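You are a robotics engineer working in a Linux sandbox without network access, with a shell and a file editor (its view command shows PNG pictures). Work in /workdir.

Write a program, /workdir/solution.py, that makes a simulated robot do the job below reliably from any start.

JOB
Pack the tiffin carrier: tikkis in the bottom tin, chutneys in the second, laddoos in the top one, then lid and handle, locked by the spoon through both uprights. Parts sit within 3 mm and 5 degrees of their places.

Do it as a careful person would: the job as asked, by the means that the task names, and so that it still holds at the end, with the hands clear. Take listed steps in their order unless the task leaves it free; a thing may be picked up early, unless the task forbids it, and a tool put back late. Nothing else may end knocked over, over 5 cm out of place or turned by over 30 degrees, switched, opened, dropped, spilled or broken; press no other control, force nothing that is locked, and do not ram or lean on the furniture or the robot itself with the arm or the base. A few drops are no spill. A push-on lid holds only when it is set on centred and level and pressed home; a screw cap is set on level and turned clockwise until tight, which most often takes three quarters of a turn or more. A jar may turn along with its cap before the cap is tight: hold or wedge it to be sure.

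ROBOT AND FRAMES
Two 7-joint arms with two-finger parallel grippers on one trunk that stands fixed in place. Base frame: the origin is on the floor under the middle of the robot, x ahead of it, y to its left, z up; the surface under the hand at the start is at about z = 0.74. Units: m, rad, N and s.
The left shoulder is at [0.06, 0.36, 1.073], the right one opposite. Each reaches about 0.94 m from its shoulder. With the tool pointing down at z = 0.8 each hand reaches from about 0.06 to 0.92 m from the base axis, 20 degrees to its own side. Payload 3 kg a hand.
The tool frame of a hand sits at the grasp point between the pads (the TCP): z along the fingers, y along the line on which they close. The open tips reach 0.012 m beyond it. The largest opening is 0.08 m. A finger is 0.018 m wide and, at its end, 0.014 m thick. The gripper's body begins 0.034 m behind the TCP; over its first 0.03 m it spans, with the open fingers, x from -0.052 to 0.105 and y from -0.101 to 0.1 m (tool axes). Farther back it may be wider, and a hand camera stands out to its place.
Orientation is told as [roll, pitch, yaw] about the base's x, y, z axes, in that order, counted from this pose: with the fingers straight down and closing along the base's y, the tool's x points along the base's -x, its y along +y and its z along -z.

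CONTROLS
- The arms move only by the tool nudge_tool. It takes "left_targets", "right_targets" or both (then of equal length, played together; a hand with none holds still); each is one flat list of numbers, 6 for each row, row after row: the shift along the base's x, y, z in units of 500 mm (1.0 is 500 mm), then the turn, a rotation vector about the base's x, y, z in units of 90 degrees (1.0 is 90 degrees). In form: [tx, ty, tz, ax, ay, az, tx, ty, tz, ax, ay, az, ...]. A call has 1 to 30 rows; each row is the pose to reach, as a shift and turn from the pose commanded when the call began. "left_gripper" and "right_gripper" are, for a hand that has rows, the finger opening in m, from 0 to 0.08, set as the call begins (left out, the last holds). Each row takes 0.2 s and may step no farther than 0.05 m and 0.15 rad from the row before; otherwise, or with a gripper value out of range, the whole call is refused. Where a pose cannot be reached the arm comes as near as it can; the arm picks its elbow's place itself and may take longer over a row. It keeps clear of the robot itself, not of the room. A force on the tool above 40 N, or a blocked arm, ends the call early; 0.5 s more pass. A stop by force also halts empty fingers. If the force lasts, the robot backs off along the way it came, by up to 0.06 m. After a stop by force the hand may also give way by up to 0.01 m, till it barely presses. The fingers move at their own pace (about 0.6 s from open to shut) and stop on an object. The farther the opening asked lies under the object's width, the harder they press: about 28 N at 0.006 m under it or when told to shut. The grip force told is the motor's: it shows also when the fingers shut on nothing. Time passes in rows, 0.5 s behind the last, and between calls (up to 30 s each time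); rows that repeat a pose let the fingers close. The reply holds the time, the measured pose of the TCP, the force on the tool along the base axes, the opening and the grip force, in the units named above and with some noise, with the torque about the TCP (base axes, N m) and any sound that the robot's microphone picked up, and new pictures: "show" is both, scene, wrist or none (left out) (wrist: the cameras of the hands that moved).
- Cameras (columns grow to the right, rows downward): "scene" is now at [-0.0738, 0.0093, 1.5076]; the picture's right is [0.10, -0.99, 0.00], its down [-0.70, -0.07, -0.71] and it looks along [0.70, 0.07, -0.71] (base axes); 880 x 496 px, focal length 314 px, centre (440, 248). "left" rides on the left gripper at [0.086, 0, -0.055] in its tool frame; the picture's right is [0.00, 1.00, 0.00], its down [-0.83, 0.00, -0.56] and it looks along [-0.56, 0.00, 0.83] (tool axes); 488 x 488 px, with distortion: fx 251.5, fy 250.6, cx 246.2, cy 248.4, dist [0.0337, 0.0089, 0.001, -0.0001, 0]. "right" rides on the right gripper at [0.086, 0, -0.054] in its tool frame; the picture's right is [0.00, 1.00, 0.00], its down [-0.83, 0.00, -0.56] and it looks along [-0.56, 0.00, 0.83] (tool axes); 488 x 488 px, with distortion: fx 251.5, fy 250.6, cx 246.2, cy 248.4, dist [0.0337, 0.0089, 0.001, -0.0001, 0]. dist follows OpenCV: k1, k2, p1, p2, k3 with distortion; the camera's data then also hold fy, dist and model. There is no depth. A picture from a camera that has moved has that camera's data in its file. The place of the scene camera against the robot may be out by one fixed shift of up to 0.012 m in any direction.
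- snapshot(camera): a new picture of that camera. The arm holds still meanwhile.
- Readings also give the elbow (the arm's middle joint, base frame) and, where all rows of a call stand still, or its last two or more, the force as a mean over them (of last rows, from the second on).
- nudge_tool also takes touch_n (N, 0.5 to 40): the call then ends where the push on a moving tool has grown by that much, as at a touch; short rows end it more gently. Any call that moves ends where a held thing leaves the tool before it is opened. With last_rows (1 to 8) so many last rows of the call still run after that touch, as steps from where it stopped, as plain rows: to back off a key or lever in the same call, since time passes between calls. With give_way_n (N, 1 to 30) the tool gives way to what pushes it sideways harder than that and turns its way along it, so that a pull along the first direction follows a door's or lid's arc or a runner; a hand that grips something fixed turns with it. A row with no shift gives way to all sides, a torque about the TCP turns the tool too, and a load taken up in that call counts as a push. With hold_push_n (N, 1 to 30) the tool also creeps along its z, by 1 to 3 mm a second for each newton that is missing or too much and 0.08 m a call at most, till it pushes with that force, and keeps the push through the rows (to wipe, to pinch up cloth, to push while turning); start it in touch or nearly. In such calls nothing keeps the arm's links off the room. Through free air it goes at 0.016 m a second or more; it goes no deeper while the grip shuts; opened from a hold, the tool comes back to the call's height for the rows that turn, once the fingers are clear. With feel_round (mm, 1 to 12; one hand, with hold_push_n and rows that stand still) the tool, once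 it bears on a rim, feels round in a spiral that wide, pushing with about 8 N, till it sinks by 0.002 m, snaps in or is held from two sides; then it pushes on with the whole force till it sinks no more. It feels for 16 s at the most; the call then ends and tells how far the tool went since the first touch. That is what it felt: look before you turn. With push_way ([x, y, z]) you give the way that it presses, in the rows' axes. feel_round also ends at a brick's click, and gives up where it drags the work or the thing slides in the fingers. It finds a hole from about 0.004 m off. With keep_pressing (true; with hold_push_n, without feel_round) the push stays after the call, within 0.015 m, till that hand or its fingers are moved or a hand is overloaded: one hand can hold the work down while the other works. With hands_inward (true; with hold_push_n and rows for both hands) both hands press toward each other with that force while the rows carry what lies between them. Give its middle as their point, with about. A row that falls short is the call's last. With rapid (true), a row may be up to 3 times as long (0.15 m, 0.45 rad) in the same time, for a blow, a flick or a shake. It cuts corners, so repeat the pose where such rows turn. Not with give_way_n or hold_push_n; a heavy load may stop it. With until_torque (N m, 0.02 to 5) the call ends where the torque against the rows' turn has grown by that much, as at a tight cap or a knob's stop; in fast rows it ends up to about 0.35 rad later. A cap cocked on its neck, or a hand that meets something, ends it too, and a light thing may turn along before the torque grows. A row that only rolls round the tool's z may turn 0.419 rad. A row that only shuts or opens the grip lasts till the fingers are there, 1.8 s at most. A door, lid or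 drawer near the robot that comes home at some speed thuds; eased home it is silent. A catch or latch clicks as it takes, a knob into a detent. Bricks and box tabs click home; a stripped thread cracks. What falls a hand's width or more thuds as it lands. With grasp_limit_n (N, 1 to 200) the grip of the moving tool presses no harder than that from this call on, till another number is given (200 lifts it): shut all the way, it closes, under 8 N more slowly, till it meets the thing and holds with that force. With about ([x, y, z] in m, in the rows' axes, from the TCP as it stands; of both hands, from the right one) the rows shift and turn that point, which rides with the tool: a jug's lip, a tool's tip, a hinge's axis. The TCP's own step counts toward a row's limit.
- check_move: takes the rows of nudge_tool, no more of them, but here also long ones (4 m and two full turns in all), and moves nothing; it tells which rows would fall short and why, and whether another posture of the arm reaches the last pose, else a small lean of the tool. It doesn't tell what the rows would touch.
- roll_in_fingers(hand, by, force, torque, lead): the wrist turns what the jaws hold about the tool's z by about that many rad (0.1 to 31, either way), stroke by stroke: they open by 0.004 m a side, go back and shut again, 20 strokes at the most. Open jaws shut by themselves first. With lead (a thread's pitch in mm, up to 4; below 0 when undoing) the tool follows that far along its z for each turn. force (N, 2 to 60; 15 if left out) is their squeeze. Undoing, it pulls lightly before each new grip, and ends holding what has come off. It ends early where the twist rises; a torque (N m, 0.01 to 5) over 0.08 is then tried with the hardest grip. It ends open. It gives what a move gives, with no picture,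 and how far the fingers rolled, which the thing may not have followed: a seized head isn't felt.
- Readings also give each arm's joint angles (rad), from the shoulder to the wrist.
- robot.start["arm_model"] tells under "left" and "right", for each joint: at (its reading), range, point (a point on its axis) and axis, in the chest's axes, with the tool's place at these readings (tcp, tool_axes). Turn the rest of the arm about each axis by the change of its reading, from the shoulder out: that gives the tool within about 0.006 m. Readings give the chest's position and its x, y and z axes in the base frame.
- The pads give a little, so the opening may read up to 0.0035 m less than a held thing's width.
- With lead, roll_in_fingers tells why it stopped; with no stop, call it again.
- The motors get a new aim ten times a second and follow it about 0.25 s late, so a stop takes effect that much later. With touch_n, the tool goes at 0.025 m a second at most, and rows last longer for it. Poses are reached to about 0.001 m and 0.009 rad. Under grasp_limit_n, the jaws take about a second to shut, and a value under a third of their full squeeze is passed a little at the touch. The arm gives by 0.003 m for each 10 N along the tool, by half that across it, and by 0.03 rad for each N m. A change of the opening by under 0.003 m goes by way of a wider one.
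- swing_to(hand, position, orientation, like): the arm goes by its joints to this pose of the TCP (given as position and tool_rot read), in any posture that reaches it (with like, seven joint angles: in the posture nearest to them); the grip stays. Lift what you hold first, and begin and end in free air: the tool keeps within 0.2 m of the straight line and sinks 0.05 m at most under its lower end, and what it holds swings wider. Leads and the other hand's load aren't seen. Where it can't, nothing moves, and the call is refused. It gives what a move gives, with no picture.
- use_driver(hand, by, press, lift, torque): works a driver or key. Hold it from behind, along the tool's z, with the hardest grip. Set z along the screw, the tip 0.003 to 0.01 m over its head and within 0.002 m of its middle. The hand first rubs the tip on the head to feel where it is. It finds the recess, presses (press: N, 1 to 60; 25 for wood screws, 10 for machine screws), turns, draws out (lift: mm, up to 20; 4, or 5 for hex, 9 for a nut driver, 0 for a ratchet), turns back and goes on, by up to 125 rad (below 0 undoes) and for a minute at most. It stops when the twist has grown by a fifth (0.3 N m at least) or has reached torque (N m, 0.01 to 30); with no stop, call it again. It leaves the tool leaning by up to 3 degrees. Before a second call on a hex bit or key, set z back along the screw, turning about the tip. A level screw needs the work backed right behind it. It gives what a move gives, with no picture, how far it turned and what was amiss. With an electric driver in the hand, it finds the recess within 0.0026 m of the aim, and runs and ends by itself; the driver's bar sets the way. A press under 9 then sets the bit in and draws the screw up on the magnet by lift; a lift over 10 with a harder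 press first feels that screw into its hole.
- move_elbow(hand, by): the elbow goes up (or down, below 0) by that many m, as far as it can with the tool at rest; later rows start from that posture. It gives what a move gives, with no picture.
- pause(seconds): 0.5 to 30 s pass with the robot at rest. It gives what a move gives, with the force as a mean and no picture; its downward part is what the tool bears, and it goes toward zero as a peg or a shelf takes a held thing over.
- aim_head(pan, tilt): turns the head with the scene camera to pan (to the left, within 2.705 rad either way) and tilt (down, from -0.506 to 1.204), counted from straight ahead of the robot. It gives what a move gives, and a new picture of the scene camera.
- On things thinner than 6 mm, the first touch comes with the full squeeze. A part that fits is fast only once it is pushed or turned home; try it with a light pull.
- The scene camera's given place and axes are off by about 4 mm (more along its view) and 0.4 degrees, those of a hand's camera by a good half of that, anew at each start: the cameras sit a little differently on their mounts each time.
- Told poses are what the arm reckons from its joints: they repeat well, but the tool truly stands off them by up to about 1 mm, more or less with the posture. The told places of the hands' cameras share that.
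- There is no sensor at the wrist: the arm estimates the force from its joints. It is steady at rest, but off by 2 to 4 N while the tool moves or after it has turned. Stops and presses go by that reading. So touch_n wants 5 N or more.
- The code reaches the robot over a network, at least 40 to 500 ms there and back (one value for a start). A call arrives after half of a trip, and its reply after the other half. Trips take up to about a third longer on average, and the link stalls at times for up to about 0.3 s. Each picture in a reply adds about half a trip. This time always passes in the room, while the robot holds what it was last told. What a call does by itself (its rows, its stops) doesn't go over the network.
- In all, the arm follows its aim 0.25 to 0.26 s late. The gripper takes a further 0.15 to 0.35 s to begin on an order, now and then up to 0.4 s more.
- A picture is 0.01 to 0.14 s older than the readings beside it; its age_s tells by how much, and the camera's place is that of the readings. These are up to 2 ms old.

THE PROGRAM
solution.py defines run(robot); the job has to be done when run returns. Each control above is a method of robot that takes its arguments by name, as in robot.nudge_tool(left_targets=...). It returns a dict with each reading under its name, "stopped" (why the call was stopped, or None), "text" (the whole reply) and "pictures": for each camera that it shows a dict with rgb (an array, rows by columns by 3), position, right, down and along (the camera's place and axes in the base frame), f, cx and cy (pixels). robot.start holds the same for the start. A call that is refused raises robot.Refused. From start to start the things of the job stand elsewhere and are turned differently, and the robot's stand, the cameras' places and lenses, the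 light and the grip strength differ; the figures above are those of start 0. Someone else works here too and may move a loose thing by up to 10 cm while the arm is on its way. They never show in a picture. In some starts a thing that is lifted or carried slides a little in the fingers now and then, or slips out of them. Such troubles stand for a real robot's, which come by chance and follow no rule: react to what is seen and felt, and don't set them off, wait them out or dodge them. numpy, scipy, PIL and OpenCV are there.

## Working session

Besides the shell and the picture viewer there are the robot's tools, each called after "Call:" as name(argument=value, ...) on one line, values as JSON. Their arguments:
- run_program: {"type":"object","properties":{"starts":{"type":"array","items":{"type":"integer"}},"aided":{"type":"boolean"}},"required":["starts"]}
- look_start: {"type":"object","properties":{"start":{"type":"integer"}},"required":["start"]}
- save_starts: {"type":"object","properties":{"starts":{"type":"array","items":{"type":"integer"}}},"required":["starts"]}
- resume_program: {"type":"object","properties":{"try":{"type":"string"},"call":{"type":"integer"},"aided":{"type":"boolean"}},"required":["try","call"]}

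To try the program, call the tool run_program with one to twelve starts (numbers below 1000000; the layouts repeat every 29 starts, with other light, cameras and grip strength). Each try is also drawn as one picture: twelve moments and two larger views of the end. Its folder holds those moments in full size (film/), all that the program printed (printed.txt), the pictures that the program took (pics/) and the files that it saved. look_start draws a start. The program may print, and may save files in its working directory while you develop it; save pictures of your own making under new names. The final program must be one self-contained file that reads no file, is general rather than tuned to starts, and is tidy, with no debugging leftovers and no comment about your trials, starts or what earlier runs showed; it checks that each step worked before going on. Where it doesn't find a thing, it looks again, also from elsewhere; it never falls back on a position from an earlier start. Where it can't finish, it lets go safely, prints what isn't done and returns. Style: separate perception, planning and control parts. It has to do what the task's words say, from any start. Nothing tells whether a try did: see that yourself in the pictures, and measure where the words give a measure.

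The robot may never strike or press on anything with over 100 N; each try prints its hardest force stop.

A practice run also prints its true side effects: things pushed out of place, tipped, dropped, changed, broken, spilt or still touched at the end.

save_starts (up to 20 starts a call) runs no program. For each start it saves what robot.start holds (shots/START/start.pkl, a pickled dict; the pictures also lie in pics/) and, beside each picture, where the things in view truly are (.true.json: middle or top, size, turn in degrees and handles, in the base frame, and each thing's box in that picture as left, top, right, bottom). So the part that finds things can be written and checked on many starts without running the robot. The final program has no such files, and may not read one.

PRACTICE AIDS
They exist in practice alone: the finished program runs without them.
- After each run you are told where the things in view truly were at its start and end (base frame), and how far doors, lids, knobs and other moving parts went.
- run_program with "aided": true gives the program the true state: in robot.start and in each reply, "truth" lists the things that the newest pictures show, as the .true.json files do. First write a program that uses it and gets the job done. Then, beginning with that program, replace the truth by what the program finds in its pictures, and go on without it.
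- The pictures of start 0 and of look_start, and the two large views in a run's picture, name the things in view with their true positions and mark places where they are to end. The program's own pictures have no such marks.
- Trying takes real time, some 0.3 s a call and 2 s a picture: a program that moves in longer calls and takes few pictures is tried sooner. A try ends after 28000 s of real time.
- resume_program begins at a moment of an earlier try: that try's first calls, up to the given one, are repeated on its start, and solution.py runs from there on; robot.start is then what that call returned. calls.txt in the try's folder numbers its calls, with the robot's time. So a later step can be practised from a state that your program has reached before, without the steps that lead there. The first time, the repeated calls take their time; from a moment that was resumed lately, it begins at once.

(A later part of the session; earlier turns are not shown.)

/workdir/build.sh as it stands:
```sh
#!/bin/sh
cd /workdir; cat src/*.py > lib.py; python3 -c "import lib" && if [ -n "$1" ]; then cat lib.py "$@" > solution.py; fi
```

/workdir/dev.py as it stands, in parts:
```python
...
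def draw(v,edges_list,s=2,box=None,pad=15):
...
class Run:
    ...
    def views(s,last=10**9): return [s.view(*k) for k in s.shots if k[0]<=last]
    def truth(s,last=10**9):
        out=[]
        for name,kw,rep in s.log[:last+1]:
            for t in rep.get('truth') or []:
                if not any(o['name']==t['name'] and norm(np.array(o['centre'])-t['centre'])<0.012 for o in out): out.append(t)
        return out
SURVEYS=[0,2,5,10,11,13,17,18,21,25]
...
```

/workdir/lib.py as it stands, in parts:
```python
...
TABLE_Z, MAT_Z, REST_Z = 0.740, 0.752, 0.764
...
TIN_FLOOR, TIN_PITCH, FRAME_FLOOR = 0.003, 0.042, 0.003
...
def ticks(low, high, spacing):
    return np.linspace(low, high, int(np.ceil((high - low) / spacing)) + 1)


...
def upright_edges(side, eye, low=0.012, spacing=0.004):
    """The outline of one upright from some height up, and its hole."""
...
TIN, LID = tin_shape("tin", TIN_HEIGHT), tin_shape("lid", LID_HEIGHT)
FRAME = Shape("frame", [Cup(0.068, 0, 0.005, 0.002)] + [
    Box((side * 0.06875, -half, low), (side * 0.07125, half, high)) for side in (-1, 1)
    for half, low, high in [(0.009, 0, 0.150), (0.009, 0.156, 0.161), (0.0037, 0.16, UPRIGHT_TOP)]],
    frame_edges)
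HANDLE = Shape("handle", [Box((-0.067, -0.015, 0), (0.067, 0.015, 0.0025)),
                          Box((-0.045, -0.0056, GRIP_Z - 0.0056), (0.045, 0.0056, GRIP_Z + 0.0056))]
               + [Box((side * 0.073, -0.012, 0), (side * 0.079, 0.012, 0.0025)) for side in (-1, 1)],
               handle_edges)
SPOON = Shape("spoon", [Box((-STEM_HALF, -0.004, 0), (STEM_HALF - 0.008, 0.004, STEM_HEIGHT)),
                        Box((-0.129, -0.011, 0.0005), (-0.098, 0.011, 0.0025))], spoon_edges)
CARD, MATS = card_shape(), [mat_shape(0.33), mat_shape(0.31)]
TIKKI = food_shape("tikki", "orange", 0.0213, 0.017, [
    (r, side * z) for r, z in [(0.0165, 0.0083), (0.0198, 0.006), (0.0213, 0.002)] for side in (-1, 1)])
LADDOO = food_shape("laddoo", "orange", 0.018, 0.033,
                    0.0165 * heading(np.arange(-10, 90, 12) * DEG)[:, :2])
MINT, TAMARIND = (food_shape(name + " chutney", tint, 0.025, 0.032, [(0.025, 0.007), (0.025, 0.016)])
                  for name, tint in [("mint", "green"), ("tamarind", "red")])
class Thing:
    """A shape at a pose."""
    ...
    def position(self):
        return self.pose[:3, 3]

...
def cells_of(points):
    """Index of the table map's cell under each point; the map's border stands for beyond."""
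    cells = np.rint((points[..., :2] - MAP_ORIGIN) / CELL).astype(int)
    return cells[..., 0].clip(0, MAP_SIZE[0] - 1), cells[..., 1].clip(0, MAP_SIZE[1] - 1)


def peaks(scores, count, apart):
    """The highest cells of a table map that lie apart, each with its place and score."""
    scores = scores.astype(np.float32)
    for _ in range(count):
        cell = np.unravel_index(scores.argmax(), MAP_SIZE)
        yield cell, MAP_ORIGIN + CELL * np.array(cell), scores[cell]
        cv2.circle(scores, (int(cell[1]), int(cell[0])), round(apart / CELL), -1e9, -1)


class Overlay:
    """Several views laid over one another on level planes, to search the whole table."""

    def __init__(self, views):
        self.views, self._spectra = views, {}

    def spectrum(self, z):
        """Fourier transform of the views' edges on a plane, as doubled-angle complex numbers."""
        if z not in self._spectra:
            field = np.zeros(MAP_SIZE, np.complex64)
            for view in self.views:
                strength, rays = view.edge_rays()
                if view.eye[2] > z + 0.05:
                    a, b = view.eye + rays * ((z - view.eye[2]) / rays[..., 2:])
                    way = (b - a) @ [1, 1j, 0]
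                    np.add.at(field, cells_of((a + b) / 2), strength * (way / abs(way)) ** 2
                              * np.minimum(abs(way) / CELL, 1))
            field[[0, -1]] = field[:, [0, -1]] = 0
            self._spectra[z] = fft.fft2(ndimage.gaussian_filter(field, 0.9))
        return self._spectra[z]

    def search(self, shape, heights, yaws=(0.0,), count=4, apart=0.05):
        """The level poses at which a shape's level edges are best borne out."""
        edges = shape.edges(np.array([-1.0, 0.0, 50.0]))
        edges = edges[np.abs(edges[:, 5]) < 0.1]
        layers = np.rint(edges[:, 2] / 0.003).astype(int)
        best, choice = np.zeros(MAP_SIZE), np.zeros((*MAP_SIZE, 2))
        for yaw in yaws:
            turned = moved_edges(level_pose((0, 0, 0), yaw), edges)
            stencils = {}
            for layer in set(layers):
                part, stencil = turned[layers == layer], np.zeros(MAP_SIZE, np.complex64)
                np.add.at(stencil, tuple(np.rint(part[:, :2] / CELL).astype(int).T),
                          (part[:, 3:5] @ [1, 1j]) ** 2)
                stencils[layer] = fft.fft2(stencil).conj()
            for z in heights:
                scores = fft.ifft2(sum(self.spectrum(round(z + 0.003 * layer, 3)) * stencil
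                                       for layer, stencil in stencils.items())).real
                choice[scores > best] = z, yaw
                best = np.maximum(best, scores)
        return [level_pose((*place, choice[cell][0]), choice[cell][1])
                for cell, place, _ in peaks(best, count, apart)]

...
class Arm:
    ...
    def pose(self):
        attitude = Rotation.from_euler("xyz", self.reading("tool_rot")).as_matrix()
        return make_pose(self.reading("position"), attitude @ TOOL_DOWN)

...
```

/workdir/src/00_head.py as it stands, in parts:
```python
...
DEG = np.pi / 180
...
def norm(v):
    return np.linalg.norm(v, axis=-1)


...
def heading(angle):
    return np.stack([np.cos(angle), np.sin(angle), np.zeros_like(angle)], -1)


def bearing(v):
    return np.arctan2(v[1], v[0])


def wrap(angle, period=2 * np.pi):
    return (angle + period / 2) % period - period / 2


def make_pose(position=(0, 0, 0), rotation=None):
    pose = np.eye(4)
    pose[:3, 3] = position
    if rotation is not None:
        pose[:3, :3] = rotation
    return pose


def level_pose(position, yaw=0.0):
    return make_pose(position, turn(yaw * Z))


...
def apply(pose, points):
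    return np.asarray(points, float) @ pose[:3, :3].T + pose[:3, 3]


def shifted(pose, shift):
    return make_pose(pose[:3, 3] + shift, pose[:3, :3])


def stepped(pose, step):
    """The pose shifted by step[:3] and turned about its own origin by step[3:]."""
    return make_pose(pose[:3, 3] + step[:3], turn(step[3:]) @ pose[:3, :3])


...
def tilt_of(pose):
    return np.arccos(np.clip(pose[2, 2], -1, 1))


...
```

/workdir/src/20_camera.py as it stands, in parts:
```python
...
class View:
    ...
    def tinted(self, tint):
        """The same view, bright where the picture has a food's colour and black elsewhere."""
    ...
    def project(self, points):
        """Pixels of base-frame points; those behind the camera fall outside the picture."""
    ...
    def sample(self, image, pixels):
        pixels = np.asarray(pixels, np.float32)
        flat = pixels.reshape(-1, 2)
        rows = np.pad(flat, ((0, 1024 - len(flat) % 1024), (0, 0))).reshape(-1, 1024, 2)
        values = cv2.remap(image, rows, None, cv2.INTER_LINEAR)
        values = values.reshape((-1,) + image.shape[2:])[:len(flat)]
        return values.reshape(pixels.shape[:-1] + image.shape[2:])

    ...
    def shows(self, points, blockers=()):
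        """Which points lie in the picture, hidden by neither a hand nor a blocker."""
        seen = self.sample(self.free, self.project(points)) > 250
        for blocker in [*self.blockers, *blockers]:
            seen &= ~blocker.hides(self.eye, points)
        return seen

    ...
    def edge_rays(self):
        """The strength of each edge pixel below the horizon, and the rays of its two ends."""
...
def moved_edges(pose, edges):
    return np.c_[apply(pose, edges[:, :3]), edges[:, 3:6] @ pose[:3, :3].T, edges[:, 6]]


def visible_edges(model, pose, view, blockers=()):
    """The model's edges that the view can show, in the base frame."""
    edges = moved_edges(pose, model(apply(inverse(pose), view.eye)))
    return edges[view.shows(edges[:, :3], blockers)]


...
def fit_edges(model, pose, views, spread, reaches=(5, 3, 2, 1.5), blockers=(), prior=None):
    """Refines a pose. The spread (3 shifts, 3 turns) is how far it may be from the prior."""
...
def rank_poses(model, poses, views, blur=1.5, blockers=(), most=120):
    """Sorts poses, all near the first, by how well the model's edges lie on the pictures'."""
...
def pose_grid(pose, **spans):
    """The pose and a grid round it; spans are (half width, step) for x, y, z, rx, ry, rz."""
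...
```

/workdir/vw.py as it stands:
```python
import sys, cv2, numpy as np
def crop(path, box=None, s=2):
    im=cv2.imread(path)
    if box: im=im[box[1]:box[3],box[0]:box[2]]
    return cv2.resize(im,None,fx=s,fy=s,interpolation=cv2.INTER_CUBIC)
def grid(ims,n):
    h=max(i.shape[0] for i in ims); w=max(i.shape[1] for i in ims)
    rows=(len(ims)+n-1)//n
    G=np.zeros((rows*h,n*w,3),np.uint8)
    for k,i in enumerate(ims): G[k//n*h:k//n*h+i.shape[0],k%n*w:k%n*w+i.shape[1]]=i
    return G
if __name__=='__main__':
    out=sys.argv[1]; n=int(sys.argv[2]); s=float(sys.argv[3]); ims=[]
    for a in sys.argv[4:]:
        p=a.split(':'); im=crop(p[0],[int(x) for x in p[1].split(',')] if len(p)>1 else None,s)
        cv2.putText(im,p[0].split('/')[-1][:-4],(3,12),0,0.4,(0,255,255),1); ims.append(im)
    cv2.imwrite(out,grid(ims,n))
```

```bash
cd /workdir && cat > src/40_find.py <<'EOF'

# ============================================================================
# Perception: finding the things
# ============================================================================

CELL, MAP_ORIGIN, MAP_SIZE = 0.002, np.array([0.36, -0.66]), (400, 768)


def cells_of(points):
    """Index of the table map's cell under each point; the map's border stands for beyond."""
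    cells = np.rint((points[..., :2] - MAP_ORIGIN) / CELL).astype(int)
    return cells[..., 0].clip(0, MAP_SIZE[0] - 1), cells[..., 1].clip(0, MAP_SIZE[1] - 1)


def map_points(z):
    return np.dstack([MAP_ORIGIN + CELL * np.dstack(np.indices(MAP_SIZE)), np.full(MAP_SIZE, z)])


def peaks(scores, count, apart):
    """The highest cells of a table map that lie apart, each with its place and score."""
    scores = scores.astype(np.float32)
    for _ in range(count):
        cell = np.unravel_index(scores.argmax(), MAP_SIZE)
        yield cell, MAP_ORIGIN + CELL * np.array(cell), scores[cell]
        cv2.circle(scores, (int(cell[1]), int(cell[0])), round(apart / CELL), -1e9, -1)


class Overlay:
    """Several views laid over one another on level planes, to search the whole table."""

    def __init__(self, views):
        self.views, self._spectra = views, {}

    def spectrum(self, z):
        """Fourier transform of the views' edges on a plane, as doubled-angle complex numbers."""
        if z not in self._spectra:
            field, voters = np.zeros(MAP_SIZE, np.complex64), np.zeros(MAP_SIZE, np.float32)
            for view in self.views:
                strength, rays = view.edge_rays()
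                if view.eye[2] > z + 0.05:
                    a, b = view.eye + rays * ((z - view.eye[2]) / rays[..., 2:])
                    way = (b - a) @ [1, 1j, 0]
                    np.add.at(field, cells_of((a + b) / 2), strength * (way / abs(way)) ** 2
                              * np.minimum(abs(way) / CELL, 1))
                    voters += np.kron(view.shows(map_points(z)[4::8, 4::8]), np.ones((8, 8), bool))
            field[[0, -1]] = field[:, [0, -1]] = 0
            field = ndimage.gaussian_filter(field, 0.9) / (voters + 1.5)
            self._spectra[z] = fft.fft2(field)
        return self._spectra[z]

    def search(self, shape, heights, yaws=(0.0,), count=4, apart=0.05):
        """The level poses at which a shape's level edges are best borne out."""
        edges = shape.edges(np.array([-1.0, 0.0, 50.0]))
        edges = edges[np.abs(edges[:, 5]) < 0.1]
        layers = np.rint(edges[:, 2] / 0.003).astype(int)
        best, choice = np.zeros(MAP_SIZE), np.zeros((*MAP_SIZE, 2))
        for yaw in yaws:
            turned = moved_edges(level_pose((0, 0, 0), yaw), edges)
            stencils = {}
            for layer in set(layers):
                part, stencil = turned[layers == layer], np.zeros(MAP_SIZE, np.complex64)
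                np.add.at(stencil, tuple(np.rint(part[:, :2] / CELL).astype(int).T),
                          (part[:, 3:5] @ [1, 1j]) ** 2)
                stencils[layer] = fft.fft2(stencil).conj()
            for z in heights:
                scores = fft.ifft2(sum(self.spectrum(round(z + 0.003 * layer, 3)) * stencil
                                       for layer, stencil in stencils.items())).real
                choice[scores > best] = z, yaw
                best = np.maximum(best, scores)
        return [level_pose((*place, choice[cell][0]), choice[cell][1])
                for cell, place, _ in peaks(best, count, apart)]

    def patches(self, tint, z, count):
        """Middles of the patches that have a colour in many of the views that show them."""
        votes, voters = np.zeros(MAP_SIZE), np.zeros(MAP_SIZE)
        for view in self.views:
            pixels = cv2.resize(view.project(map_points(z)[2::5, 1::3]), MAP_SIZE[::-1])
            free = view.sample(view.free, pixels) / 255
            votes += free * view.sample(view.tinted(tint).rgb[..., 0], pixels) / 255
            voters += free
        solid = (votes > 0.3 * np.maximum(voters, 2)).astype(np.uint8)
        depth = cv2.GaussianBlur(cv2.distanceTransform(solid, cv2.DIST_L2, 5), (0, 0), 1) * CELL
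        return [np.array([*place, z]) for _, place, size in peaks(depth, count, 0.028) if size > 0.007]

EOF
./build.sh; cat > t3.py <<'EOF'
from dev import *
import sys
def show(f): return f"{f.pose[:3,3]} y{bearing(f.pose[:3,0])/DEG:5.1f} t{tilt_of(f.pose)/DEG:4.1f} s{f.support:.2f} n{f.count}"
for s in SURVEYS:
    R=Run(f'6/{s}'); V=R.views(); O=Overlay(V); print('---',s)
    B=[Thing(TIN if t['name']=='tiffin tin' else LID,make_pose([*t['centre'][:2],t['foot_top_z'][0]])) for t in R.truth() if t['name'] in('tiffin tin','shallow tiffin lid')]
    for sh,hs,yaws,n,k in [(MATS[0],[TABLE_Z],np.arange(-15,16)*DEG,12,2),(MATS[1],[TABLE_Z],np.arange(-15,16)*DEG,12,3),(CARD,[TABLE_Z],np.arange(-30,31)*DEG,10,2)]:
        P=O.search(sh,hs,yaws,n,0.06)
        if sh is CARD: P=[rank_poses(sh.edges,pose_grid(p,y=(0.15,0.003)),V)[0] for p in P]
        F=[(fit_edges(sh.edges,p,V,[.01,.01,1e-5,1e-5,1e-5,.1],blockers=B),i) for i,p in enumerate(P)]
        F.sort(key=lambda f:-f[0].support)
        print(sh.name,' | '.join(f'#{i} '+show(f) for f,i in F[:k]))
EOF
python3 t3.py
```

```text
--- 0
mat #1 [0.7133 0.2978 0.74  ] y  0.1 t 0.0 s0.71 n973 | #0 [ 0.7094 -0.2857  0.74  ] y  6.9 t 0.0 s0.69 n1233
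mat #1 [0.7133 0.2879 0.74  ] y  0.1 t 0.0 s0.74 n915 | #0 [ 0.7104 -0.2937  0.74  ] y  6.9 t 0.0 s0.47 n1184 | #11 [ 0.7179 -0.3557  0.74  ] y  6.8 t 0.0 s0.31 n1067
card #9 [0.4227 0.3404 0.74  ] y -0.1 t 0.0 s0.18 n1205 | #0 [0.4227 0.2795 0.74  ] y -0.2 t 0.0 s0.18 n1306
--- 2
mat #0 [ 0.7619 -0.1627  0.74  ] y -1.6 t 0.0 s0.61 n1604 | #1 [0.7632 0.4083 0.74  ] y -2.0 t 0.0 s0.60 n1038
mat #1 [0.7628 0.399  0.74  ] y -2.1 t 0.0 s0.63 n1015 | #0 [ 0.7621 -0.153   0.74  ] y -1.7 t 0.0 s0.54 n1594 | #9 [ 0.453  -0.1616  0.74  ] y -1.7 t 0.0 s0.46 n619
card #4 [0.4381 0.3057 0.74  ] y -0.0 t 0.0 s0.23 n1377 | #8 [0.4382 0.4061 0.74  ] y -0.0 t 0.0 s0.23 n1262
--- 5
mat #1 [0.7107 0.3421 0.74  ] y  4.4 t 0.0 s0.66 n1002 | #0 [ 0.7111 -0.2214  0.74  ] y -4.8 t 0.0 s0.65 n1386
mat #1 [0.7114 0.3323 0.74  ] y  4.4 t 0.0 s0.72 n935 | #0 [ 0.7119 -0.2116  0.74  ] y -4.8 t 0.0 s0.62 n1383 | #2 [ 0.7056 -0.2875  0.74  ] y -4.7 t 0.0 s0.38 n1161
card #6 [0.4223 0.4647 0.74  ] y  0.1 t 0.0 s0.22 n1026 | #7 [0.4223 0.4656 0.74  ] y  0.1 t 0.0 s0.22 n1024
--- 10
mat #0 [ 0.7129 -0.0615  0.74  ] y  0.0 t 0.0 s0.64 n1724 | #9 [0.7061 0.4851 0.74  ] y  3.0 t 0.0 s0.63 n681
mat #0 [ 0.7129 -0.0516  0.74  ] y  0.0 t 0.0 s0.57 n1698 | #5 [0.7129 0.0059 0.74  ] y  0.0 t 0.0 s0.32 n1764 | #4 [ 0.713  -0.1175  0.74  ] y  0.1 t 0.0 s0.32 n1617
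card #7 [0.4241 0.4918 0.74  ] y  0.0 t 0.0 s0.21 n982 | #2 [0.4236 0.3481 0.74  ] y -0.3 t 0.0 s0.21 n1210
--- 11
mat #1 [0.7014 0.3583 0.74  ] y -2.9 t 0.0 s0.66 n896 | #0 [ 0.7139 -0.2112  0.74  ] y  0.1 t 0.0 s0.64 n1426
mat #1 [0.7009 0.3484 0.74  ] y -2.9 t 0.0 s0.71 n880 | #0 [ 0.7139 -0.2189  0.74  ] y  0.1 t 0.0 s0.49 n1359 | #2 [ 0.7139 -0.1575  0.74  ] y  0.0 t 0.0 s0.34 n1522
card #9 [ 0.9534 -0.0156  0.74  ] y  1.1 t 0.0 s0.65 n2564 | #3 [0.424  0.2892 0.74  ] y  0.1 t 0.0 s0.23 n1410
--- 13
mat #0 [ 0.7093 -0.2709  0.74  ] y  3.3 t 0.0 s0.66 n1299 | #1 [0.7188 0.2939 0.74  ] y  1.2 t 0.0 s0.59 n1209
mat #1 [0.719 0.284 0.74 ] y  1.2 t 0.0 s0.62 n1146 | #0 [ 0.7088 -0.2609  0.74  ] y  3.3 t 0.0 s0.60 n1275 | #5 [ 0.5837 -0.2679  0.74  ] y  3.2 t 0.0 s0.31 n1014
card #9 [0.422 0.475 0.74 ] y  0.1 t 0.0 s0.18 n1053 | #6 [0.4221 0.4228 0.74  ] y  0.1 t 0.0 s0.18 n1186
--- 17
mat #2 [0.7119 0.5165 0.74  ] y -7.3 t 0.0 s0.72 n800 | #0 [ 0.7173 -0.0698  0.74  ] y -2.0 t 0.0 s0.68 n1742
mat #1 [0.7106 0.5067 0.74  ] y -7.2 t 0.0 s0.79 n741 | #0 [ 0.717  -0.0793  0.74  ] y -1.9 t 0.0 s0.45 n1696 | #3 [ 0.7195 -0.0058  0.74  ] y -2.0 t 0.0 s0.34 n1785
card #5 [0.4226 0.4567 0.74  ] y -0.0 t 0.0 s0.18 n1262 | #8 [0.4226 0.5081 0.74  ] y  0.0 t 0.0 s0.18 n1140
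--- 18
mat #1 [0.7053 0.4008 0.74  ] y -0.0 t 0.0 s0.67 n1157 | #0 [ 0.7138 -0.1609  0.74  ] y  0.1 t 0.0 s0.55 n1493
mat #0 [0.7053 0.3908 0.74  ] y -0.0 t 0.0 s0.69 n1115 | #6 [0.7053 0.4579 0.74  ] y -0.0 t 0.0 s0.53 n792 | #7 [0.3961 0.3837 0.74  ] y  0.1 t 0.0 s0.53 n473
card #0 [0.4219 0.3765 0.74  ] y -0.0 t 0.0 s0.19 n1311 | #2 [0.4219 0.3765 0.74  ] y -0.0 t 0.0 s0.19 n1311
--- 21
mat #1 [0.7183 0.4537 0.74  ] y -1.4 t 0.0 s0.73 n881 | #0 [ 0.7109 -0.1153  0.74  ] y  2.2 t 0.0 s0.62 n1631
mat #1 [0.718  0.4438 0.74  ] y -1.4 t 0.0 s0.76 n866 | #9 [ 0.4023 -0.1472  0.74  ] y  2.2 t 0.0 s0.48 n575 | #0 [ 0.7111 -0.1227  0.74  ] y  2.2 t 0.0 s0.43 n1595
card #3 [0.4217 0.3222 0.74  ] y  0.1 t 0.0 s0.22 n1407 | #6 [0.4216 0.4183 0.74  ] y  0.1 t 0.0 s0.22 n1241
--- 25
mat #1 [0.6941 0.3983 0.74  ] y -2.2 t 0.0 s0.61 n1014 | #0 [ 0.7134 -0.162   0.74  ] y  0.0 t 0.0 s0.57 n1555
mat #1 [0.6937 0.3886 0.74  ] y -2.1 t 0.0 s0.72 n897 | #0 [ 0.7134 -0.1693  0.74  ] y  0.1 t 0.0 s0.43 n1495 | #3 [ 0.7135 -0.2378  0.74  ] y -0.0 t 0.0 s0.33 n1325
card #6 [0.4226 0.5052 0.74  ] y -0.0 t 0.0 s0.23 n1095 | #5 [0.4226 0.4089 0.74  ] y -0.0 t 0.0 s0.21 n1323
```

```bash
cd /workdir && python3 - <<'EOF'
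p='/workdir/src/40_find.py'; s=open(p).read()
s=s.replace("def search(self, shape, heights, yaws=(0.0,), count=4, apart=0.05):","def search(self, shape, heights, yaws=(0.0,), count=4, where=True):")
s=s.replace("peaks(best, count, apart)]","peaks(best * where, count, 0.06)]")
s+='''
def spread_of(shift=0.01, height=0.005, tilt=0.1, yaw=0.2):
    return [shift, shift, height, tilt, tilt, yaw]


FLAT = spread_of(height=1e-5, tilt=1e-5)


def away_from(things, distance):
    """Mask of the table map's cells that are at least that far from the things."""
    places = map_points(0.0)[..., :2]
    return np.all([norm(places - thing.position[:2]) > distance for thing in things], 0)


def nearest_views(views, point, count, blockers=()):
    showing = [view for view in views if view.shows(point[None], blockers)[0]]
    return sorted(showing, key=lambda view: norm(view.eye - point))[:count]


def best_fit(shape, poses, views, spread, blockers=()):
    """The best of the fits that begin at the given poses."""
    views = [view.tinted(shape.tint) for view in views]
    fits = [fit_edges(shape.edges, pose, views, spread, blockers=blockers) for pose in poses]
    return max(fits, key=lambda fit: fit.support * fit.count / (fit.count + 20))


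def leanings(pose, angle, count=6):
    """The pose, and the pose leaning by an angle to all sides."""
    return [pose] + [stepped(pose, np.r_[0, 0, 0, angle * heading(2 * np.pi * k / count)])
                     for k in range(count)]


def pick_apart(found, counts, apart, least):
    """Turns the best (shape, fit) pairs into things: so many of a shape, none in another's place."""
    things = []
    for shape, fit in sorted(found, key=lambda pair: -pair[1].support):
        if (fit.support > least and fit.count > 30
                and sum(thing.shape is shape for thing in things) < counts[shape]
                and all(norm(thing.position - fit.pose[:3, 3]) > apart for thing in things)):
            things.append(Thing(shape, fit.pose))
            things[-1].fit = fit
    return things


def seat(frame, level):
    """Where the tin of a level, or the lid at level 3, belongs in the frame."""
    return frame.pose @ make_pose((0, 0, FRAME_FLOOR + level * TIN_PITCH))


def uprights(eye):
    return np.vstack([upright_edges(side, eye) for side in (-1, 1)])


def find_carrier(overlay):
    """The frame, known by its uprights, and what is stacked in it."""
    found = []
    for level, shape in enumerate([FRAME, TIN, TIN, TIN, LID], -1):
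        z = TABLE_Z + (FRAME_FLOOR + level * TIN_PITCH if level >= 0 else 0)
        for pose in overlay.search(shape, [z], count=3 if level < 1 else 1):
            hidden = [Thing(TIN, shifted(pose, -k * TIN_PITCH * Z))
                      for k in range(shape is LID, level + 1)]
            start = level_pose((*pose[:2, 3], TABLE_Z))
            start = rank_poses(uprights, pose_grid(start, rz=(90 * DEG, 1.5 * DEG)), overlay.views)[0]
            frame = best_fit(FRAME, [start], overlay.views, FLAT, hidden)
            posts = fit_edges(uprights, frame.pose, overlay.views, FLAT, (2,), hidden)
            top = frame if level < 0 else best_fit(shape, leanings(pose, 6 * DEG, 4),
                                                   overlay.views, spread_of())
            if -0.004 < top.pose[2, 3] - z < 0.015:
                found.append((posts.support * top.support, level, frame.pose, Thing(shape, top.pose)))
    score, level, pose, top = max(found, key=lambda entry: entry[0])
    if score < 0.15:
        return None, []
    frame = Thing(FRAME, pose)
    frame.found = [(round(f[0], 2), f[1]) for f in found]
    return frame, [Thing(TIN, seat(frame, k)) for k in range(level)] + [top] * (level >= 0)


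def find_vessels(overlay, counts, known):
    """The tins and the lid that stand about."""
    found = []
    for shape in (TIN, LID):
        for pose in overlay.search(shape, ticks(TABLE_Z, MAT_Z, 0.007), count=2 + counts[shape],
                                   where=away_from(known, 0.1)) if counts[shape] else []:
            fit = best_fit(shape, leanings(pose, 8 * DEG, 4),
                           nearest_views(overlay.views, pose[:3, 3], 6), spread_of(), known)
            if TABLE_Z - 0.004 < fit.pose[2, 3] < MAT_Z + 0.008:
                found.append((shape, fit))
    return pick_apart(found, counts, 0.1, 0.4)


def find_furnishings(overlay, known):
    """The two mats, and the card that stands behind them."""
    things, yaws = [], np.arange(-30, 31) * DEG
    ahead = map_points(0.0)[..., 0]
    for _ in MATS:
        poses = overlay.search(MATS[0], [TABLE_Z], yaws, 6,
                               away_from(things, 0.35) & (ahead > 0.6) & (ahead < 0.9))
        found = [(shape, best_fit(shape, [pose @ make_pose(y * Y) for pose in poses for y in ys],
                                  overlay.views, FLAT, known))
                 for shape, ys in zip(MATS, [(0,), (-0.01, 0.01)])]
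        things += pick_apart(found, dict.fromkeys(MATS, 1), 1.0, 0.35)
    poses = [rank_poses(CARD.edges, pose_grid(pose, x=(0.009, 0.003), y=(0.15, 0.003)), overlay.views)[0]
             for pose in overlay.search(CARD, [TABLE_Z], yaws, 4, ahead > 0.89)]
    return things + pick_apart([(CARD, best_fit(CARD, poses, overlay.views, FLAT, known))],
                               {CARD: 1}, 0, 0.3)


def find_tool(overlay, shape, heights, known):
    """The handle or the spoon, lying about level at one of the heights."""
    yaws = np.arange(0, 360 if shape is SPOON else 180, 1.5) * DEG
    fits = [best_fit(shape, [pose], nearest_views(overlay.views, pose[:3, 3], 6), spread_of(tilt=0.02), known)
            for pose in overlay.search(shape, heights, yaws, 4)]
    return pick_apart([(shape, fit) for fit in fits], {shape: 1}, 0, 0.6)


def find_food(overlay, counts, z, known, where=lambda place: True):
    """Pieces of food that rest at about that height."""
    found = []
    for tint in dict.fromkeys(shape.tint for shape in counts):
        shapes = [shape for shape in counts if shape.tint == tint]
        above = 0.014 if tint == "orange" else 0.028
        for place in filter(where, overlay.patches(tint, z + above, 6 * len(shapes))):
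            views = nearest_views(overlay.views, place, 5, known)
            for shape in shapes:
                tinted = [view.tinted(tint) for view in views]
                grid = pose_grid(level_pose((*place[:2], z + shape.height / 2)),
                                 x=(0.012, 0.003), y=(0.012, 0.003), z=(0.009, 0.003))
                start = rank_poses(shape.edges, grid, tinted, 2.0, known, 30)[0]
                fit = best_fit(shape, leanings(start, (65 if shape is LADDOO else 25) * DEG),
                               views, spread_of(tilt=0.3, yaw=1e-3), known)
                if abs(fit.pose[2, 3] - start[2, 3]) < 0.012:
                    found.append((shape, fit))
    return pick_apart(found, counts, 0.022, 0.45)

'''
open(p,'w').write(s)
EOF
./build.sh; cat > t3.py <<'EOF'
from dev import *
import sys
NAMES={'tin':'tiffin tin','lid':'shallow tiffin lid','frame':'tiffin frame','tikki':'fried tikki','handle':'carrying handle'}
MID={'tin':.024,'lid':.009,'frame':.084,'handle':.0233}
def cmp(th,T):
    c=apply(th.pose,[0,0,MID.get(th.shape.name,0)]); ts=[t for t in T if t['name']==NAMES.get(th.shape.name,th.shape.name)]
    sup=f"s{th.fit.support:.2f}" if hasattr(th,'fit') else ''
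    if not ts: return f"{th.shape.name} {c[0]:.3f},{c[1]:.3f},{c[2]:.4f} y{bearing(th.pose[:3,0])/DEG:.1f} {sup}"
    t=min(ts,key=lambda t:norm(c-t['centre'])); e=(c-t['centre'])*1e3
    x=f" dy{wrap(bearing(th.pose[:3,0])/DEG-t['yaw'],180):.1f}" if th.shape in(FRAME,HANDLE) else ''
    return f"{th.shape.name[:4]} {e[0]:.1f},{e[1]:.1f},{e[2]:.1f} t{tilt_of(th.pose)/DEG:.0f}/{t['tilt']}{x} {sup}"
if __name__=='__main__':
  for s in map(int,sys.argv[1:]):
    R=Run(f'6/{s}'); V=R.views(); O=Overlay(V); T=R.truth(); tt=[time.time()]
    fr,st=find_carrier(O); tt.append(time.time()); K=[fr]+st
    K+=find_vessels(O,{TIN:3,LID:1},K); tt.append(time.time())
    K+=find_furnishings(O,K); tt.append(time.time())
    B=[k for k in K if k.shape not in MATS]
    K+=find_tool(O,HANDLE,[REST_Z],B)+find_tool(O,SPOON,[REST_Z],B); tt.append(time.time())
    K+=find_food(O,{TIKKI:4,LADDOO:4,MINT:1,TAMARIND:1},0.747,B); tt.append(time.time())
    print('---',s,len(K),np.diff(tt).round(1),[(float(a),b) for a,b in fr.found]); print(' | '.join(cmp(k,T) for k in K))
EOF
python3 t3.py 0 2 5 10 11 > o1.txt & python3 t3.py 13 17 18 21 25 > o2.txt; wait; cat o1.txt o2.txt
```

```text
--- 0 20 [19.1 12.  23.6 14.9 24.5] [(0.03, -1), (0.03, -1), (0.56, -1), (0.06, 0), (0.08, 0), (0.07, 0), (0.02, 2)]
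fram 0.7,-0.4,-0.0 t0/0 dy-0.1  | tin 1.0,-0.4,-1.1 t0/0 s0.74 | tin 0.2,0.1,-1.3 t0/0 s0.71 | tin 0.8,-0.2,-1.5 t0/0 s0.69 | lid -0.8,0.1,-1.8 t1/0 s0.69 | mat 0.713,0.288,0.7400 y0.1 s0.74 | mat 0.709,-0.286,0.7400 y6.9 s0.69 | card 1.010,0.025,0.7400 y-0.4 s0.70 | hand 0.4,-0.9,-0.2 t2/0 dy-0.2 s0.91 | spoon 0.824,-0.293,0.7627 y97.0 s0.84 | ladd 0.5,0.0,-0.4 t2/0 s0.92 | mint 1.3,-1.2,-2.8 t1/0 s0.88 | tikk 0.6,-0.1,0.3 t9/0 s0.87 | tikk 0.3,0.4,1.3 t13/0 s0.87 | tama -0.2,-0.7,-2.9 t3/0 s0.86 | tikk 0.2,0.3,1.4 t18/0 s0.85 | ladd -0.9,0.7,4.4 t17/0 s0.82 | tikk 0.7,-0.1,1.5 t7/0 s0.81 | ladd -0.1,1.7,4.2 t20/0 s0.81 | ladd -1.0,-0.3,3.1 t28/0 s0.77
--- 2 20 [19.7 11.  21.5 16.1 23.7] [(0.55, -1), (0.03, -1), (0.03, -1), (0.08, 0), (0.08, 0), (0.08, 0), (0.02, 2), (0.02, 3)]
fram -0.1,0.2,-0.0 t0/0 dy-0.0  | lid 0.1,-1.5,-0.4 t1/0 s0.70 | tin 1.5,-1.1,-0.9 t9/10 s0.68 | tin 1.7,-0.5,-0.5 t1/0 s0.67 | tin 0.4,-0.6,-0.6 t1/0 s0.66 | mat 0.763,0.399,0.7400 y-2.1 s0.69 | mat 0.762,-0.163,0.7400 y-1.6 s0.61 | card 1.088,0.022,0.7400 y-7.3 s0.60 | hand 0.5,-0.4,0.4 t2/0 dy0.6 s0.83 | spoon 0.875,-0.185,0.7617 y88.0 s0.85 | mint 0.5,-1.1,-1.8 t5/0 s0.86 | tikk 0.4,-0.4,0.0 t17/21 s0.84 | tikk 0.3,-0.9,-1.0 t26/31 s0.83 | tama -1.4,-0.5,-1.3 t5/0 s0.81 | tikk -1.1,-0.9,3.4 t18/0 s0.80 | tikk -1.2,-0.8,2.9 t19/0 s0.76 | ladd -1.2,-0.5,3.7 t26/0 s0.72 | ladd -2.0,-0.7,4.0 t43/0 s0.71 | ladd -1.4,0.1,3.7 t14/0 s0.70 | ladd -1.2,0.7,4.0 t52/0 s0.70
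--- 5 20 [20.8 10.4 23.5 15.7 23.9] [(0.48, -1), (0.03, -1), (0.03, -1), (0.06, 0), (0.07, 0), (0.08, 0), (0.02, 1), (0.02, 3)]
fram 1.0,-0.9,-0.0 t0/0 dy-0.5  | tin -1.0,-0.4,-1.1 t0/0 s0.74 | lid -1.7,0.1,-2.3 t1/0 s0.69 | tin -0.2,0.4,-1.3 t0/0 s0.68 | tin -0.0,-0.1,-1.8 t0/0 s0.67 | mat 0.711,0.332,0.7400 y4.4 s0.72 | mat 0.711,-0.221,0.7400 y-4.8 s0.66 | card 0.988,0.024,0.7400 y-15.4 s0.67 | hand 0.9,-1.5,0.1 t2/0 dy0.2 s0.89 | spoon 0.821,-0.251,0.7636 y85.4 s0.85 | tama -0.3,-1.7,-2.3 t2/0 s0.88 | tikk 0.3,-1.5,0.8 t2/0 s0.84 | mint -0.1,-0.6,-2.1 t7/0 s0.79 | tikk -0.6,1.2,3.3 t29/0 s0.64 | tikk -0.1,0.6,3.1 t20/0 s0.61 | tikk -0.7,-1.8,3.8 t27/0 s0.60 | ladd -1.1,0.6,3.7 t31/0 s0.54 | ladd -2.5,1.1,5.8 t70/0 s0.54 | ladd 2.1,0.2,2.7 t67/0 s0.53 | ladd 1.0,1.0,1.9 t12/0 s0.50
--- 10 20 [19.1  9.5 22.6 14.3 27.9] [(0.43, -1), (0.04, -1), (0.03, -1), (0.09, 0), (0.08, 0), (0.07, 0), (0.02, 2), (0.02, 3)]
fram -0.1,-0.8,0.0 t0/0 dy-0.8  | tin 0.7,-0.4,-1.2 t0/0 s0.78 | tin 0.1,-0.5,-0.8 t0/0 s0.76 | tin 0.1,-0.9,-1.0 t1/0 s0.71 | lid -0.0,-1.5,-1.4 t1/0 s0.69 | mat 0.707,0.475,0.7400 y3.1 s0.67 | mat 0.713,-0.062,0.7400 y0.0 s0.65 | card 0.972,0.203,0.7400 y-13.4 s0.70 | hand -0.2,0.1,-0.3 t2/0 dy0.2 s0.88 | spoon 0.827,-0.080,0.7608 y89.6 s0.83 | mint -0.5,-0.5,-1.7 t2/0 s0.86 | tikk -0.3,-0.5,1.3 t3/0 s0.85 | ladd -0.5,-0.4,2.0 t1/0 s0.74 | tikk 0.4,0.5,-1.0 t15/31 s0.72 | tama -1.2,-1.7,-1.3 t28/28 s0.68 | tikk -1.1,-0.6,3.2 t22/0 s0.67 | ladd -1.1,1.4,3.9 t24/0 s0.62 | tikk -0.6,1.1,3.6 t18/0 s0.59 | ladd -1.4,-0.1,4.4 t31/0 s0.56 | ladd 0.8,1.4,1.6 t11/0 s0.53
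--- 11 20 [18.9 11.1 23.2 14.6 19.8] [(0.06, -1), (0.54, -1), (0.03, -1), (0.07, 0), (0.12, 0), (0.09, 0)]
fram 0.8,-0.5,-0.0 t0/0 dy0.5  | tin 0.9,-0.3,-1.0 t0/0 s0.77 | tin 0.6,0.5,-0.9 t0/0 s0.73 | lid 0.4,0.3,-1.9 t1/0 s0.69 | tin 1.3,-0.2,-1.4 t0/0 s0.68 | mat 0.701,0.348,0.7400 y-2.9 s0.66 | mat 0.714,-0.211,0.7400 y0.1 s0.65 | card 0.953,-0.013,0.7400 y1.1 s0.67 | hand 0.2,-0.6,0.8 t2/0 dy0.2 s0.87 | spoon 0.826,-0.231,0.7630 y90.1 s0.85 | mint 0.6,-0.5,-1.9 t1/0 s0.92 | tama 0.5,-1.4,-2.6 t4/0 s0.87 | ladd 0.5,-0.0,-0.7 t76/71 s0.78 | tikk 0.3,-0.5,1.9 t13/0 s0.78 | tikk 0.8,-1.3,-0.3 t9/0 s0.76 | tikk 1.0,-0.1,1.7 t11/0 s0.76 | tikk 0.0,-1.1,3.0 t18/0 s0.71 | ladd -1.1,0.9,5.0 t52/0 s0.67 | ladd 0.1,-0.7,3.1 t34/0 s0.67 | ladd -0.7,0.8,3.8 t28/0 s0.65
--- 13 20 [16.9 12.2 21.7 15.5 20.1] [(0.5, -1), (0.03, -1), (0.05, -1), (0.14, 0), (0.08, 0), (0.11, 0), (0.02, 2), (0.02, 3)]
fram 0.4,0.1,-0.0 t0/0 dy-0.1  | tin 0.2,-0.1,-0.7 t0/0 s0.71 | tin -0.1,0.1,-0.3 t0/0 s0.70 | tin -0.1,0.3,-1.2 t1/0 s0.66 | lid 4.2,-0.5,-12.1 t4/11 s0.56 | mat 0.709,-0.271,0.7400 y3.3 s0.67 | mat 0.719,0.284,0.7400 y1.2 s0.64 | card 0.960,0.034,0.7400 y9.3 s0.69 | hand 0.1,-0.2,0.6 t2/0 dy0.3 s0.89 | spoon 0.822,-0.284,0.7633 y93.3 s0.85 | mint 1.0,-0.8,-1.6 t2/0 s0.93 | tama -0.6,-0.4,-2.0 t4/0 s0.93 | tikk 0.6,-0.6,-2.1 t7/0 s0.91 | tikk 1.0,-1.1,-2.1 t16/25 s0.81 | tikk 1.7,-0.1,2.3 t13/0 s0.77 | tikk 0.4,-1.0,1.8 t9/0 s0.74 | ladd -1.2,0.8,4.6 t21/0 s0.70 | ladd 0.9,0.1,2.8 t27/0 s0.66 | ladd -0.3,1.0,3.8 t30/0 s0.65 | ladd 0.3,1.0,2.9 t24/0 s0.65
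--- 17 20 [20.4 10.8 24.6 16.3 24.2] [(0.61, -1), (0.03, -1), (0.04, -1), (0.07, 0), (0.07, 0), (0.07, 0), (0.02, 2), (0.02, 3)]
fram -0.1,0.2,0.0 t0/0 dy-0.2  | tin 0.7,0.2,-1.1 t0/0 s0.75 | tin 0.3,0.2,-1.3 t1/0 s0.71 | lid 0.0,-0.3,-2.2 t1/0 s0.71 | tin 0.3,0.6,-1.3 t0/0 s0.69 | mat 0.711,0.507,0.7400 y-7.2 s0.78 | mat 0.717,-0.070,0.7400 y-2.0 s0.68 | card 1.023,0.106,0.7400 y-5.4 s0.74 | hand 0.6,-0.1,0.2 t2/0 dy0.0 s0.87 | spoon 0.830,-0.093,0.7623 y87.7 s0.83 | mint 0.3,0.1,-1.8 t1/0 s0.93 | tikk 0.3,-0.8,0.5 t5/0 s0.84 | tama 0.1,0.6,-2.3 t2/0 s0.83 | tikk 1.0,0.3,0.5 t17/35 s0.77 | tikk 0.5,-0.0,2.3 t17/0 s0.72 | ladd -0.1,0.5,3.5 t25/0 s0.68 | tikk 1.3,-0.4,-2.6 t16/0 s0.65 | ladd -1.4,0.5,2.7 t21/0 s0.64 | ladd -0.5,0.6,3.8 t33/0 s0.64 | ladd -0.8,1.2,3.3 t38/0 s0.63
--- 18 20 [17.9 11.4 21.3 16.8 21.2] [(0.51, -1), (0.02, -1), (0.03, -1), (0.07, 0), (0.09, 0), (0.09, 0), (0.02, 2), (0.02, 3)]
fram -0.5,-0.2,-0.0 t0/0 dy0.2  | tin -0.2,0.2,-0.8 t0/0 s0.71 | lid -0.1,-1.1,-1.7 t8/9 s0.71 | tin -0.1,0.3,-0.7 t0/0 s0.69 | tin -0.4,-0.8,-1.5 t0/0 s0.67 | mat 0.705,0.391,0.7400 y0.0 s0.79 | mat 0.714,-0.161,0.7400 y0.1 s0.55 | card 0.988,0.045,0.7400 y6.2 s0.61 | hand 0.4,-0.2,-0.0 t2/0 dy0.2 s0.86 | spoon 0.827,-0.181,0.7620 y89.8 s0.84 | mint 0.7,-0.4,-2.5 t2/0 s0.91 | tikk 0.8,0.1,-1.0 t14/26 s0.90 | tikk 0.6,-0.4,-0.3 t28/32 s0.87 | tikk 0.8,-0.3,-1.2 t21/33 s0.84 | tikk 1.3,-0.6,-1.8 t9/0 s0.82 | ladd -0.1,-0.5,1.1 t59/0 s0.81 | tama -1.1,-0.3,-2.3 t5/0 s0.81 | ladd 0.2,-0.2,0.5 t10/0 s0.81 | ladd -0.6,-0.3,2.3 t34/0 s0.79 | ladd -0.1,-0.3,-1.5 t80/70 s0.57
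--- 21 20 [19.3 11.9 22.8 14.3 20.5] [(0.53, -1), (0.03, -1), (0.02, -1), (0.07, 0), (0.05, 0), (0.08, 0), (0.02, 3)]
fram 0.1,-0.6,-0.0 t0/0 dy0.1  | lid -1.1,-0.8,-2.1 t1/0 s0.66 | tin 0.5,-0.1,-2.2 t1/0 s0.65 | tin 0.0,-1.0,-1.0 t0/0 s0.62 | tin 0.5,-0.1,-1.0 t0/0 s0.62 | mat 0.718,0.444,0.7400 y-1.4 s0.67 | mat 0.711,-0.115,0.7400 y2.2 s0.62 | card 1.047,0.203,0.7400 y-13.9 s0.63 | hand 1.4,-0.9,0.2 t2/0 dy0.2 s0.89 | spoon 0.824,-0.131,0.7635 y92.2 s0.85 | mint 0.8,-0.6,-2.1 t3/0 s0.91 | tikk 0.8,-1.1,2.2 t12/0 s0.81 | tikk 1.0,-0.3,0.8 t16/0 s0.81 | tikk 0.8,-0.5,0.1 t15/0 s0.80 | tikk 1.4,-1.0,-0.1 t19/21 s0.79 | ladd 0.9,-0.9,2.6 t14/0 s0.78 | ladd 0.5,-0.7,3.0 t16/0 s0.78 | ladd 0.8,-0.0,2.7 t17/0 s0.75 | ladd 1.8,-1.3,0.3 t10/0 s0.73 | tama -1.4,1.8,-1.4 t28/26 s0.62
--- 25 20 [18.  10.8 25.8 14.4 21.1] [(0.52, -1), (0.03, -1), (0.02, -1), (0.08, 0), (0.09, 0), (0.07, 0), (0.02, 2), (0.02, 3)]
fram 0.1,-0.6,0.0 t0/0 dy0.2  | tin -0.3,-1.0,-1.1 t0/0 s0.63 | tin 0.5,-0.6,-1.0 t1/0 s0.63 | tin 0.0,-1.4,-2.0 t1/0 s0.60 | lid -1.4,-1.9,-2.6 t2/0 s0.59 | mat 0.694,0.389,0.7400 y-2.1 s0.73 | mat 0.713,-0.162,0.7400 y0.0 s0.57 | card 1.005,0.161,0.7400 y-15.5 s0.64 | hand 0.1,-0.5,-0.3 t2/0 dy0.2 s0.89 | spoon 0.826,-0.181,0.7623 y89.9 s0.83 | tikk -0.0,-1.7,-1.0 t25/33 s0.85 | tama -0.5,-1.1,-2.5 t3/0 s0.84 | ladd -0.3,-1.0,0.3 t73/71 s0.82 | mint -0.2,-1.8,-2.3 t5/0 s0.78 | tikk -1.1,-0.2,2.7 t23/0 s0.72 | tikk 0.3,-1.5,1.7 t25/0 s0.67 | tikk -1.0,-1.5,2.5 t23/0 s0.63 | ladd -0.4,-0.5,3.1 t59/0 s0.57 | ladd -0.9,0.7,3.3 t52/0 s0.57 | ladd -0.9,1.5,3.3 t21/0 s0.55
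```

```bash
cd /workdir && cat > t4.py <<'EOF'
from dev import *
ims=[]
SH={'fried tikki':TIKKI,'laddoo':LADDOO,'mint chutney':MINT,'tamarind chutney':TAMARIND}
for s,name,i in [(5,'laddoo',1),(5,'fried tikki',2),(18,'laddoo',1),(10,'fried tikki',2),(5,'mint chutney',0)]:
    R=Run(f'6/{s}'); V=R.views(); t=[t for t in R.truth() if t['name']==name][i]; c=np.array(t['centre']); sh=SH[name]; print(t['tilt'],c)
    for v in nearest_views(V,c,4):
        u=v.project(c); box=np.r_[u-24,u+24].clip(0).astype(int).tolist()
        for w in (v,v.tinted(sh.tint)): ims.append(draw(w,[visible_edges(sh.edges,make_pose(c),v)],4,box))
cv2.imwrite('v/a.png',grid(ims,8))
EOF
python3 t4.py
```

```text
0 [ 0.669 -0.179  0.768]
0 [ 0.59  -0.248  0.76 ]
0 [ 0.668 -0.122  0.768]
0 [ 0.595 -0.098  0.76 ]
0 [ 0.755 -0.096  0.768]
```

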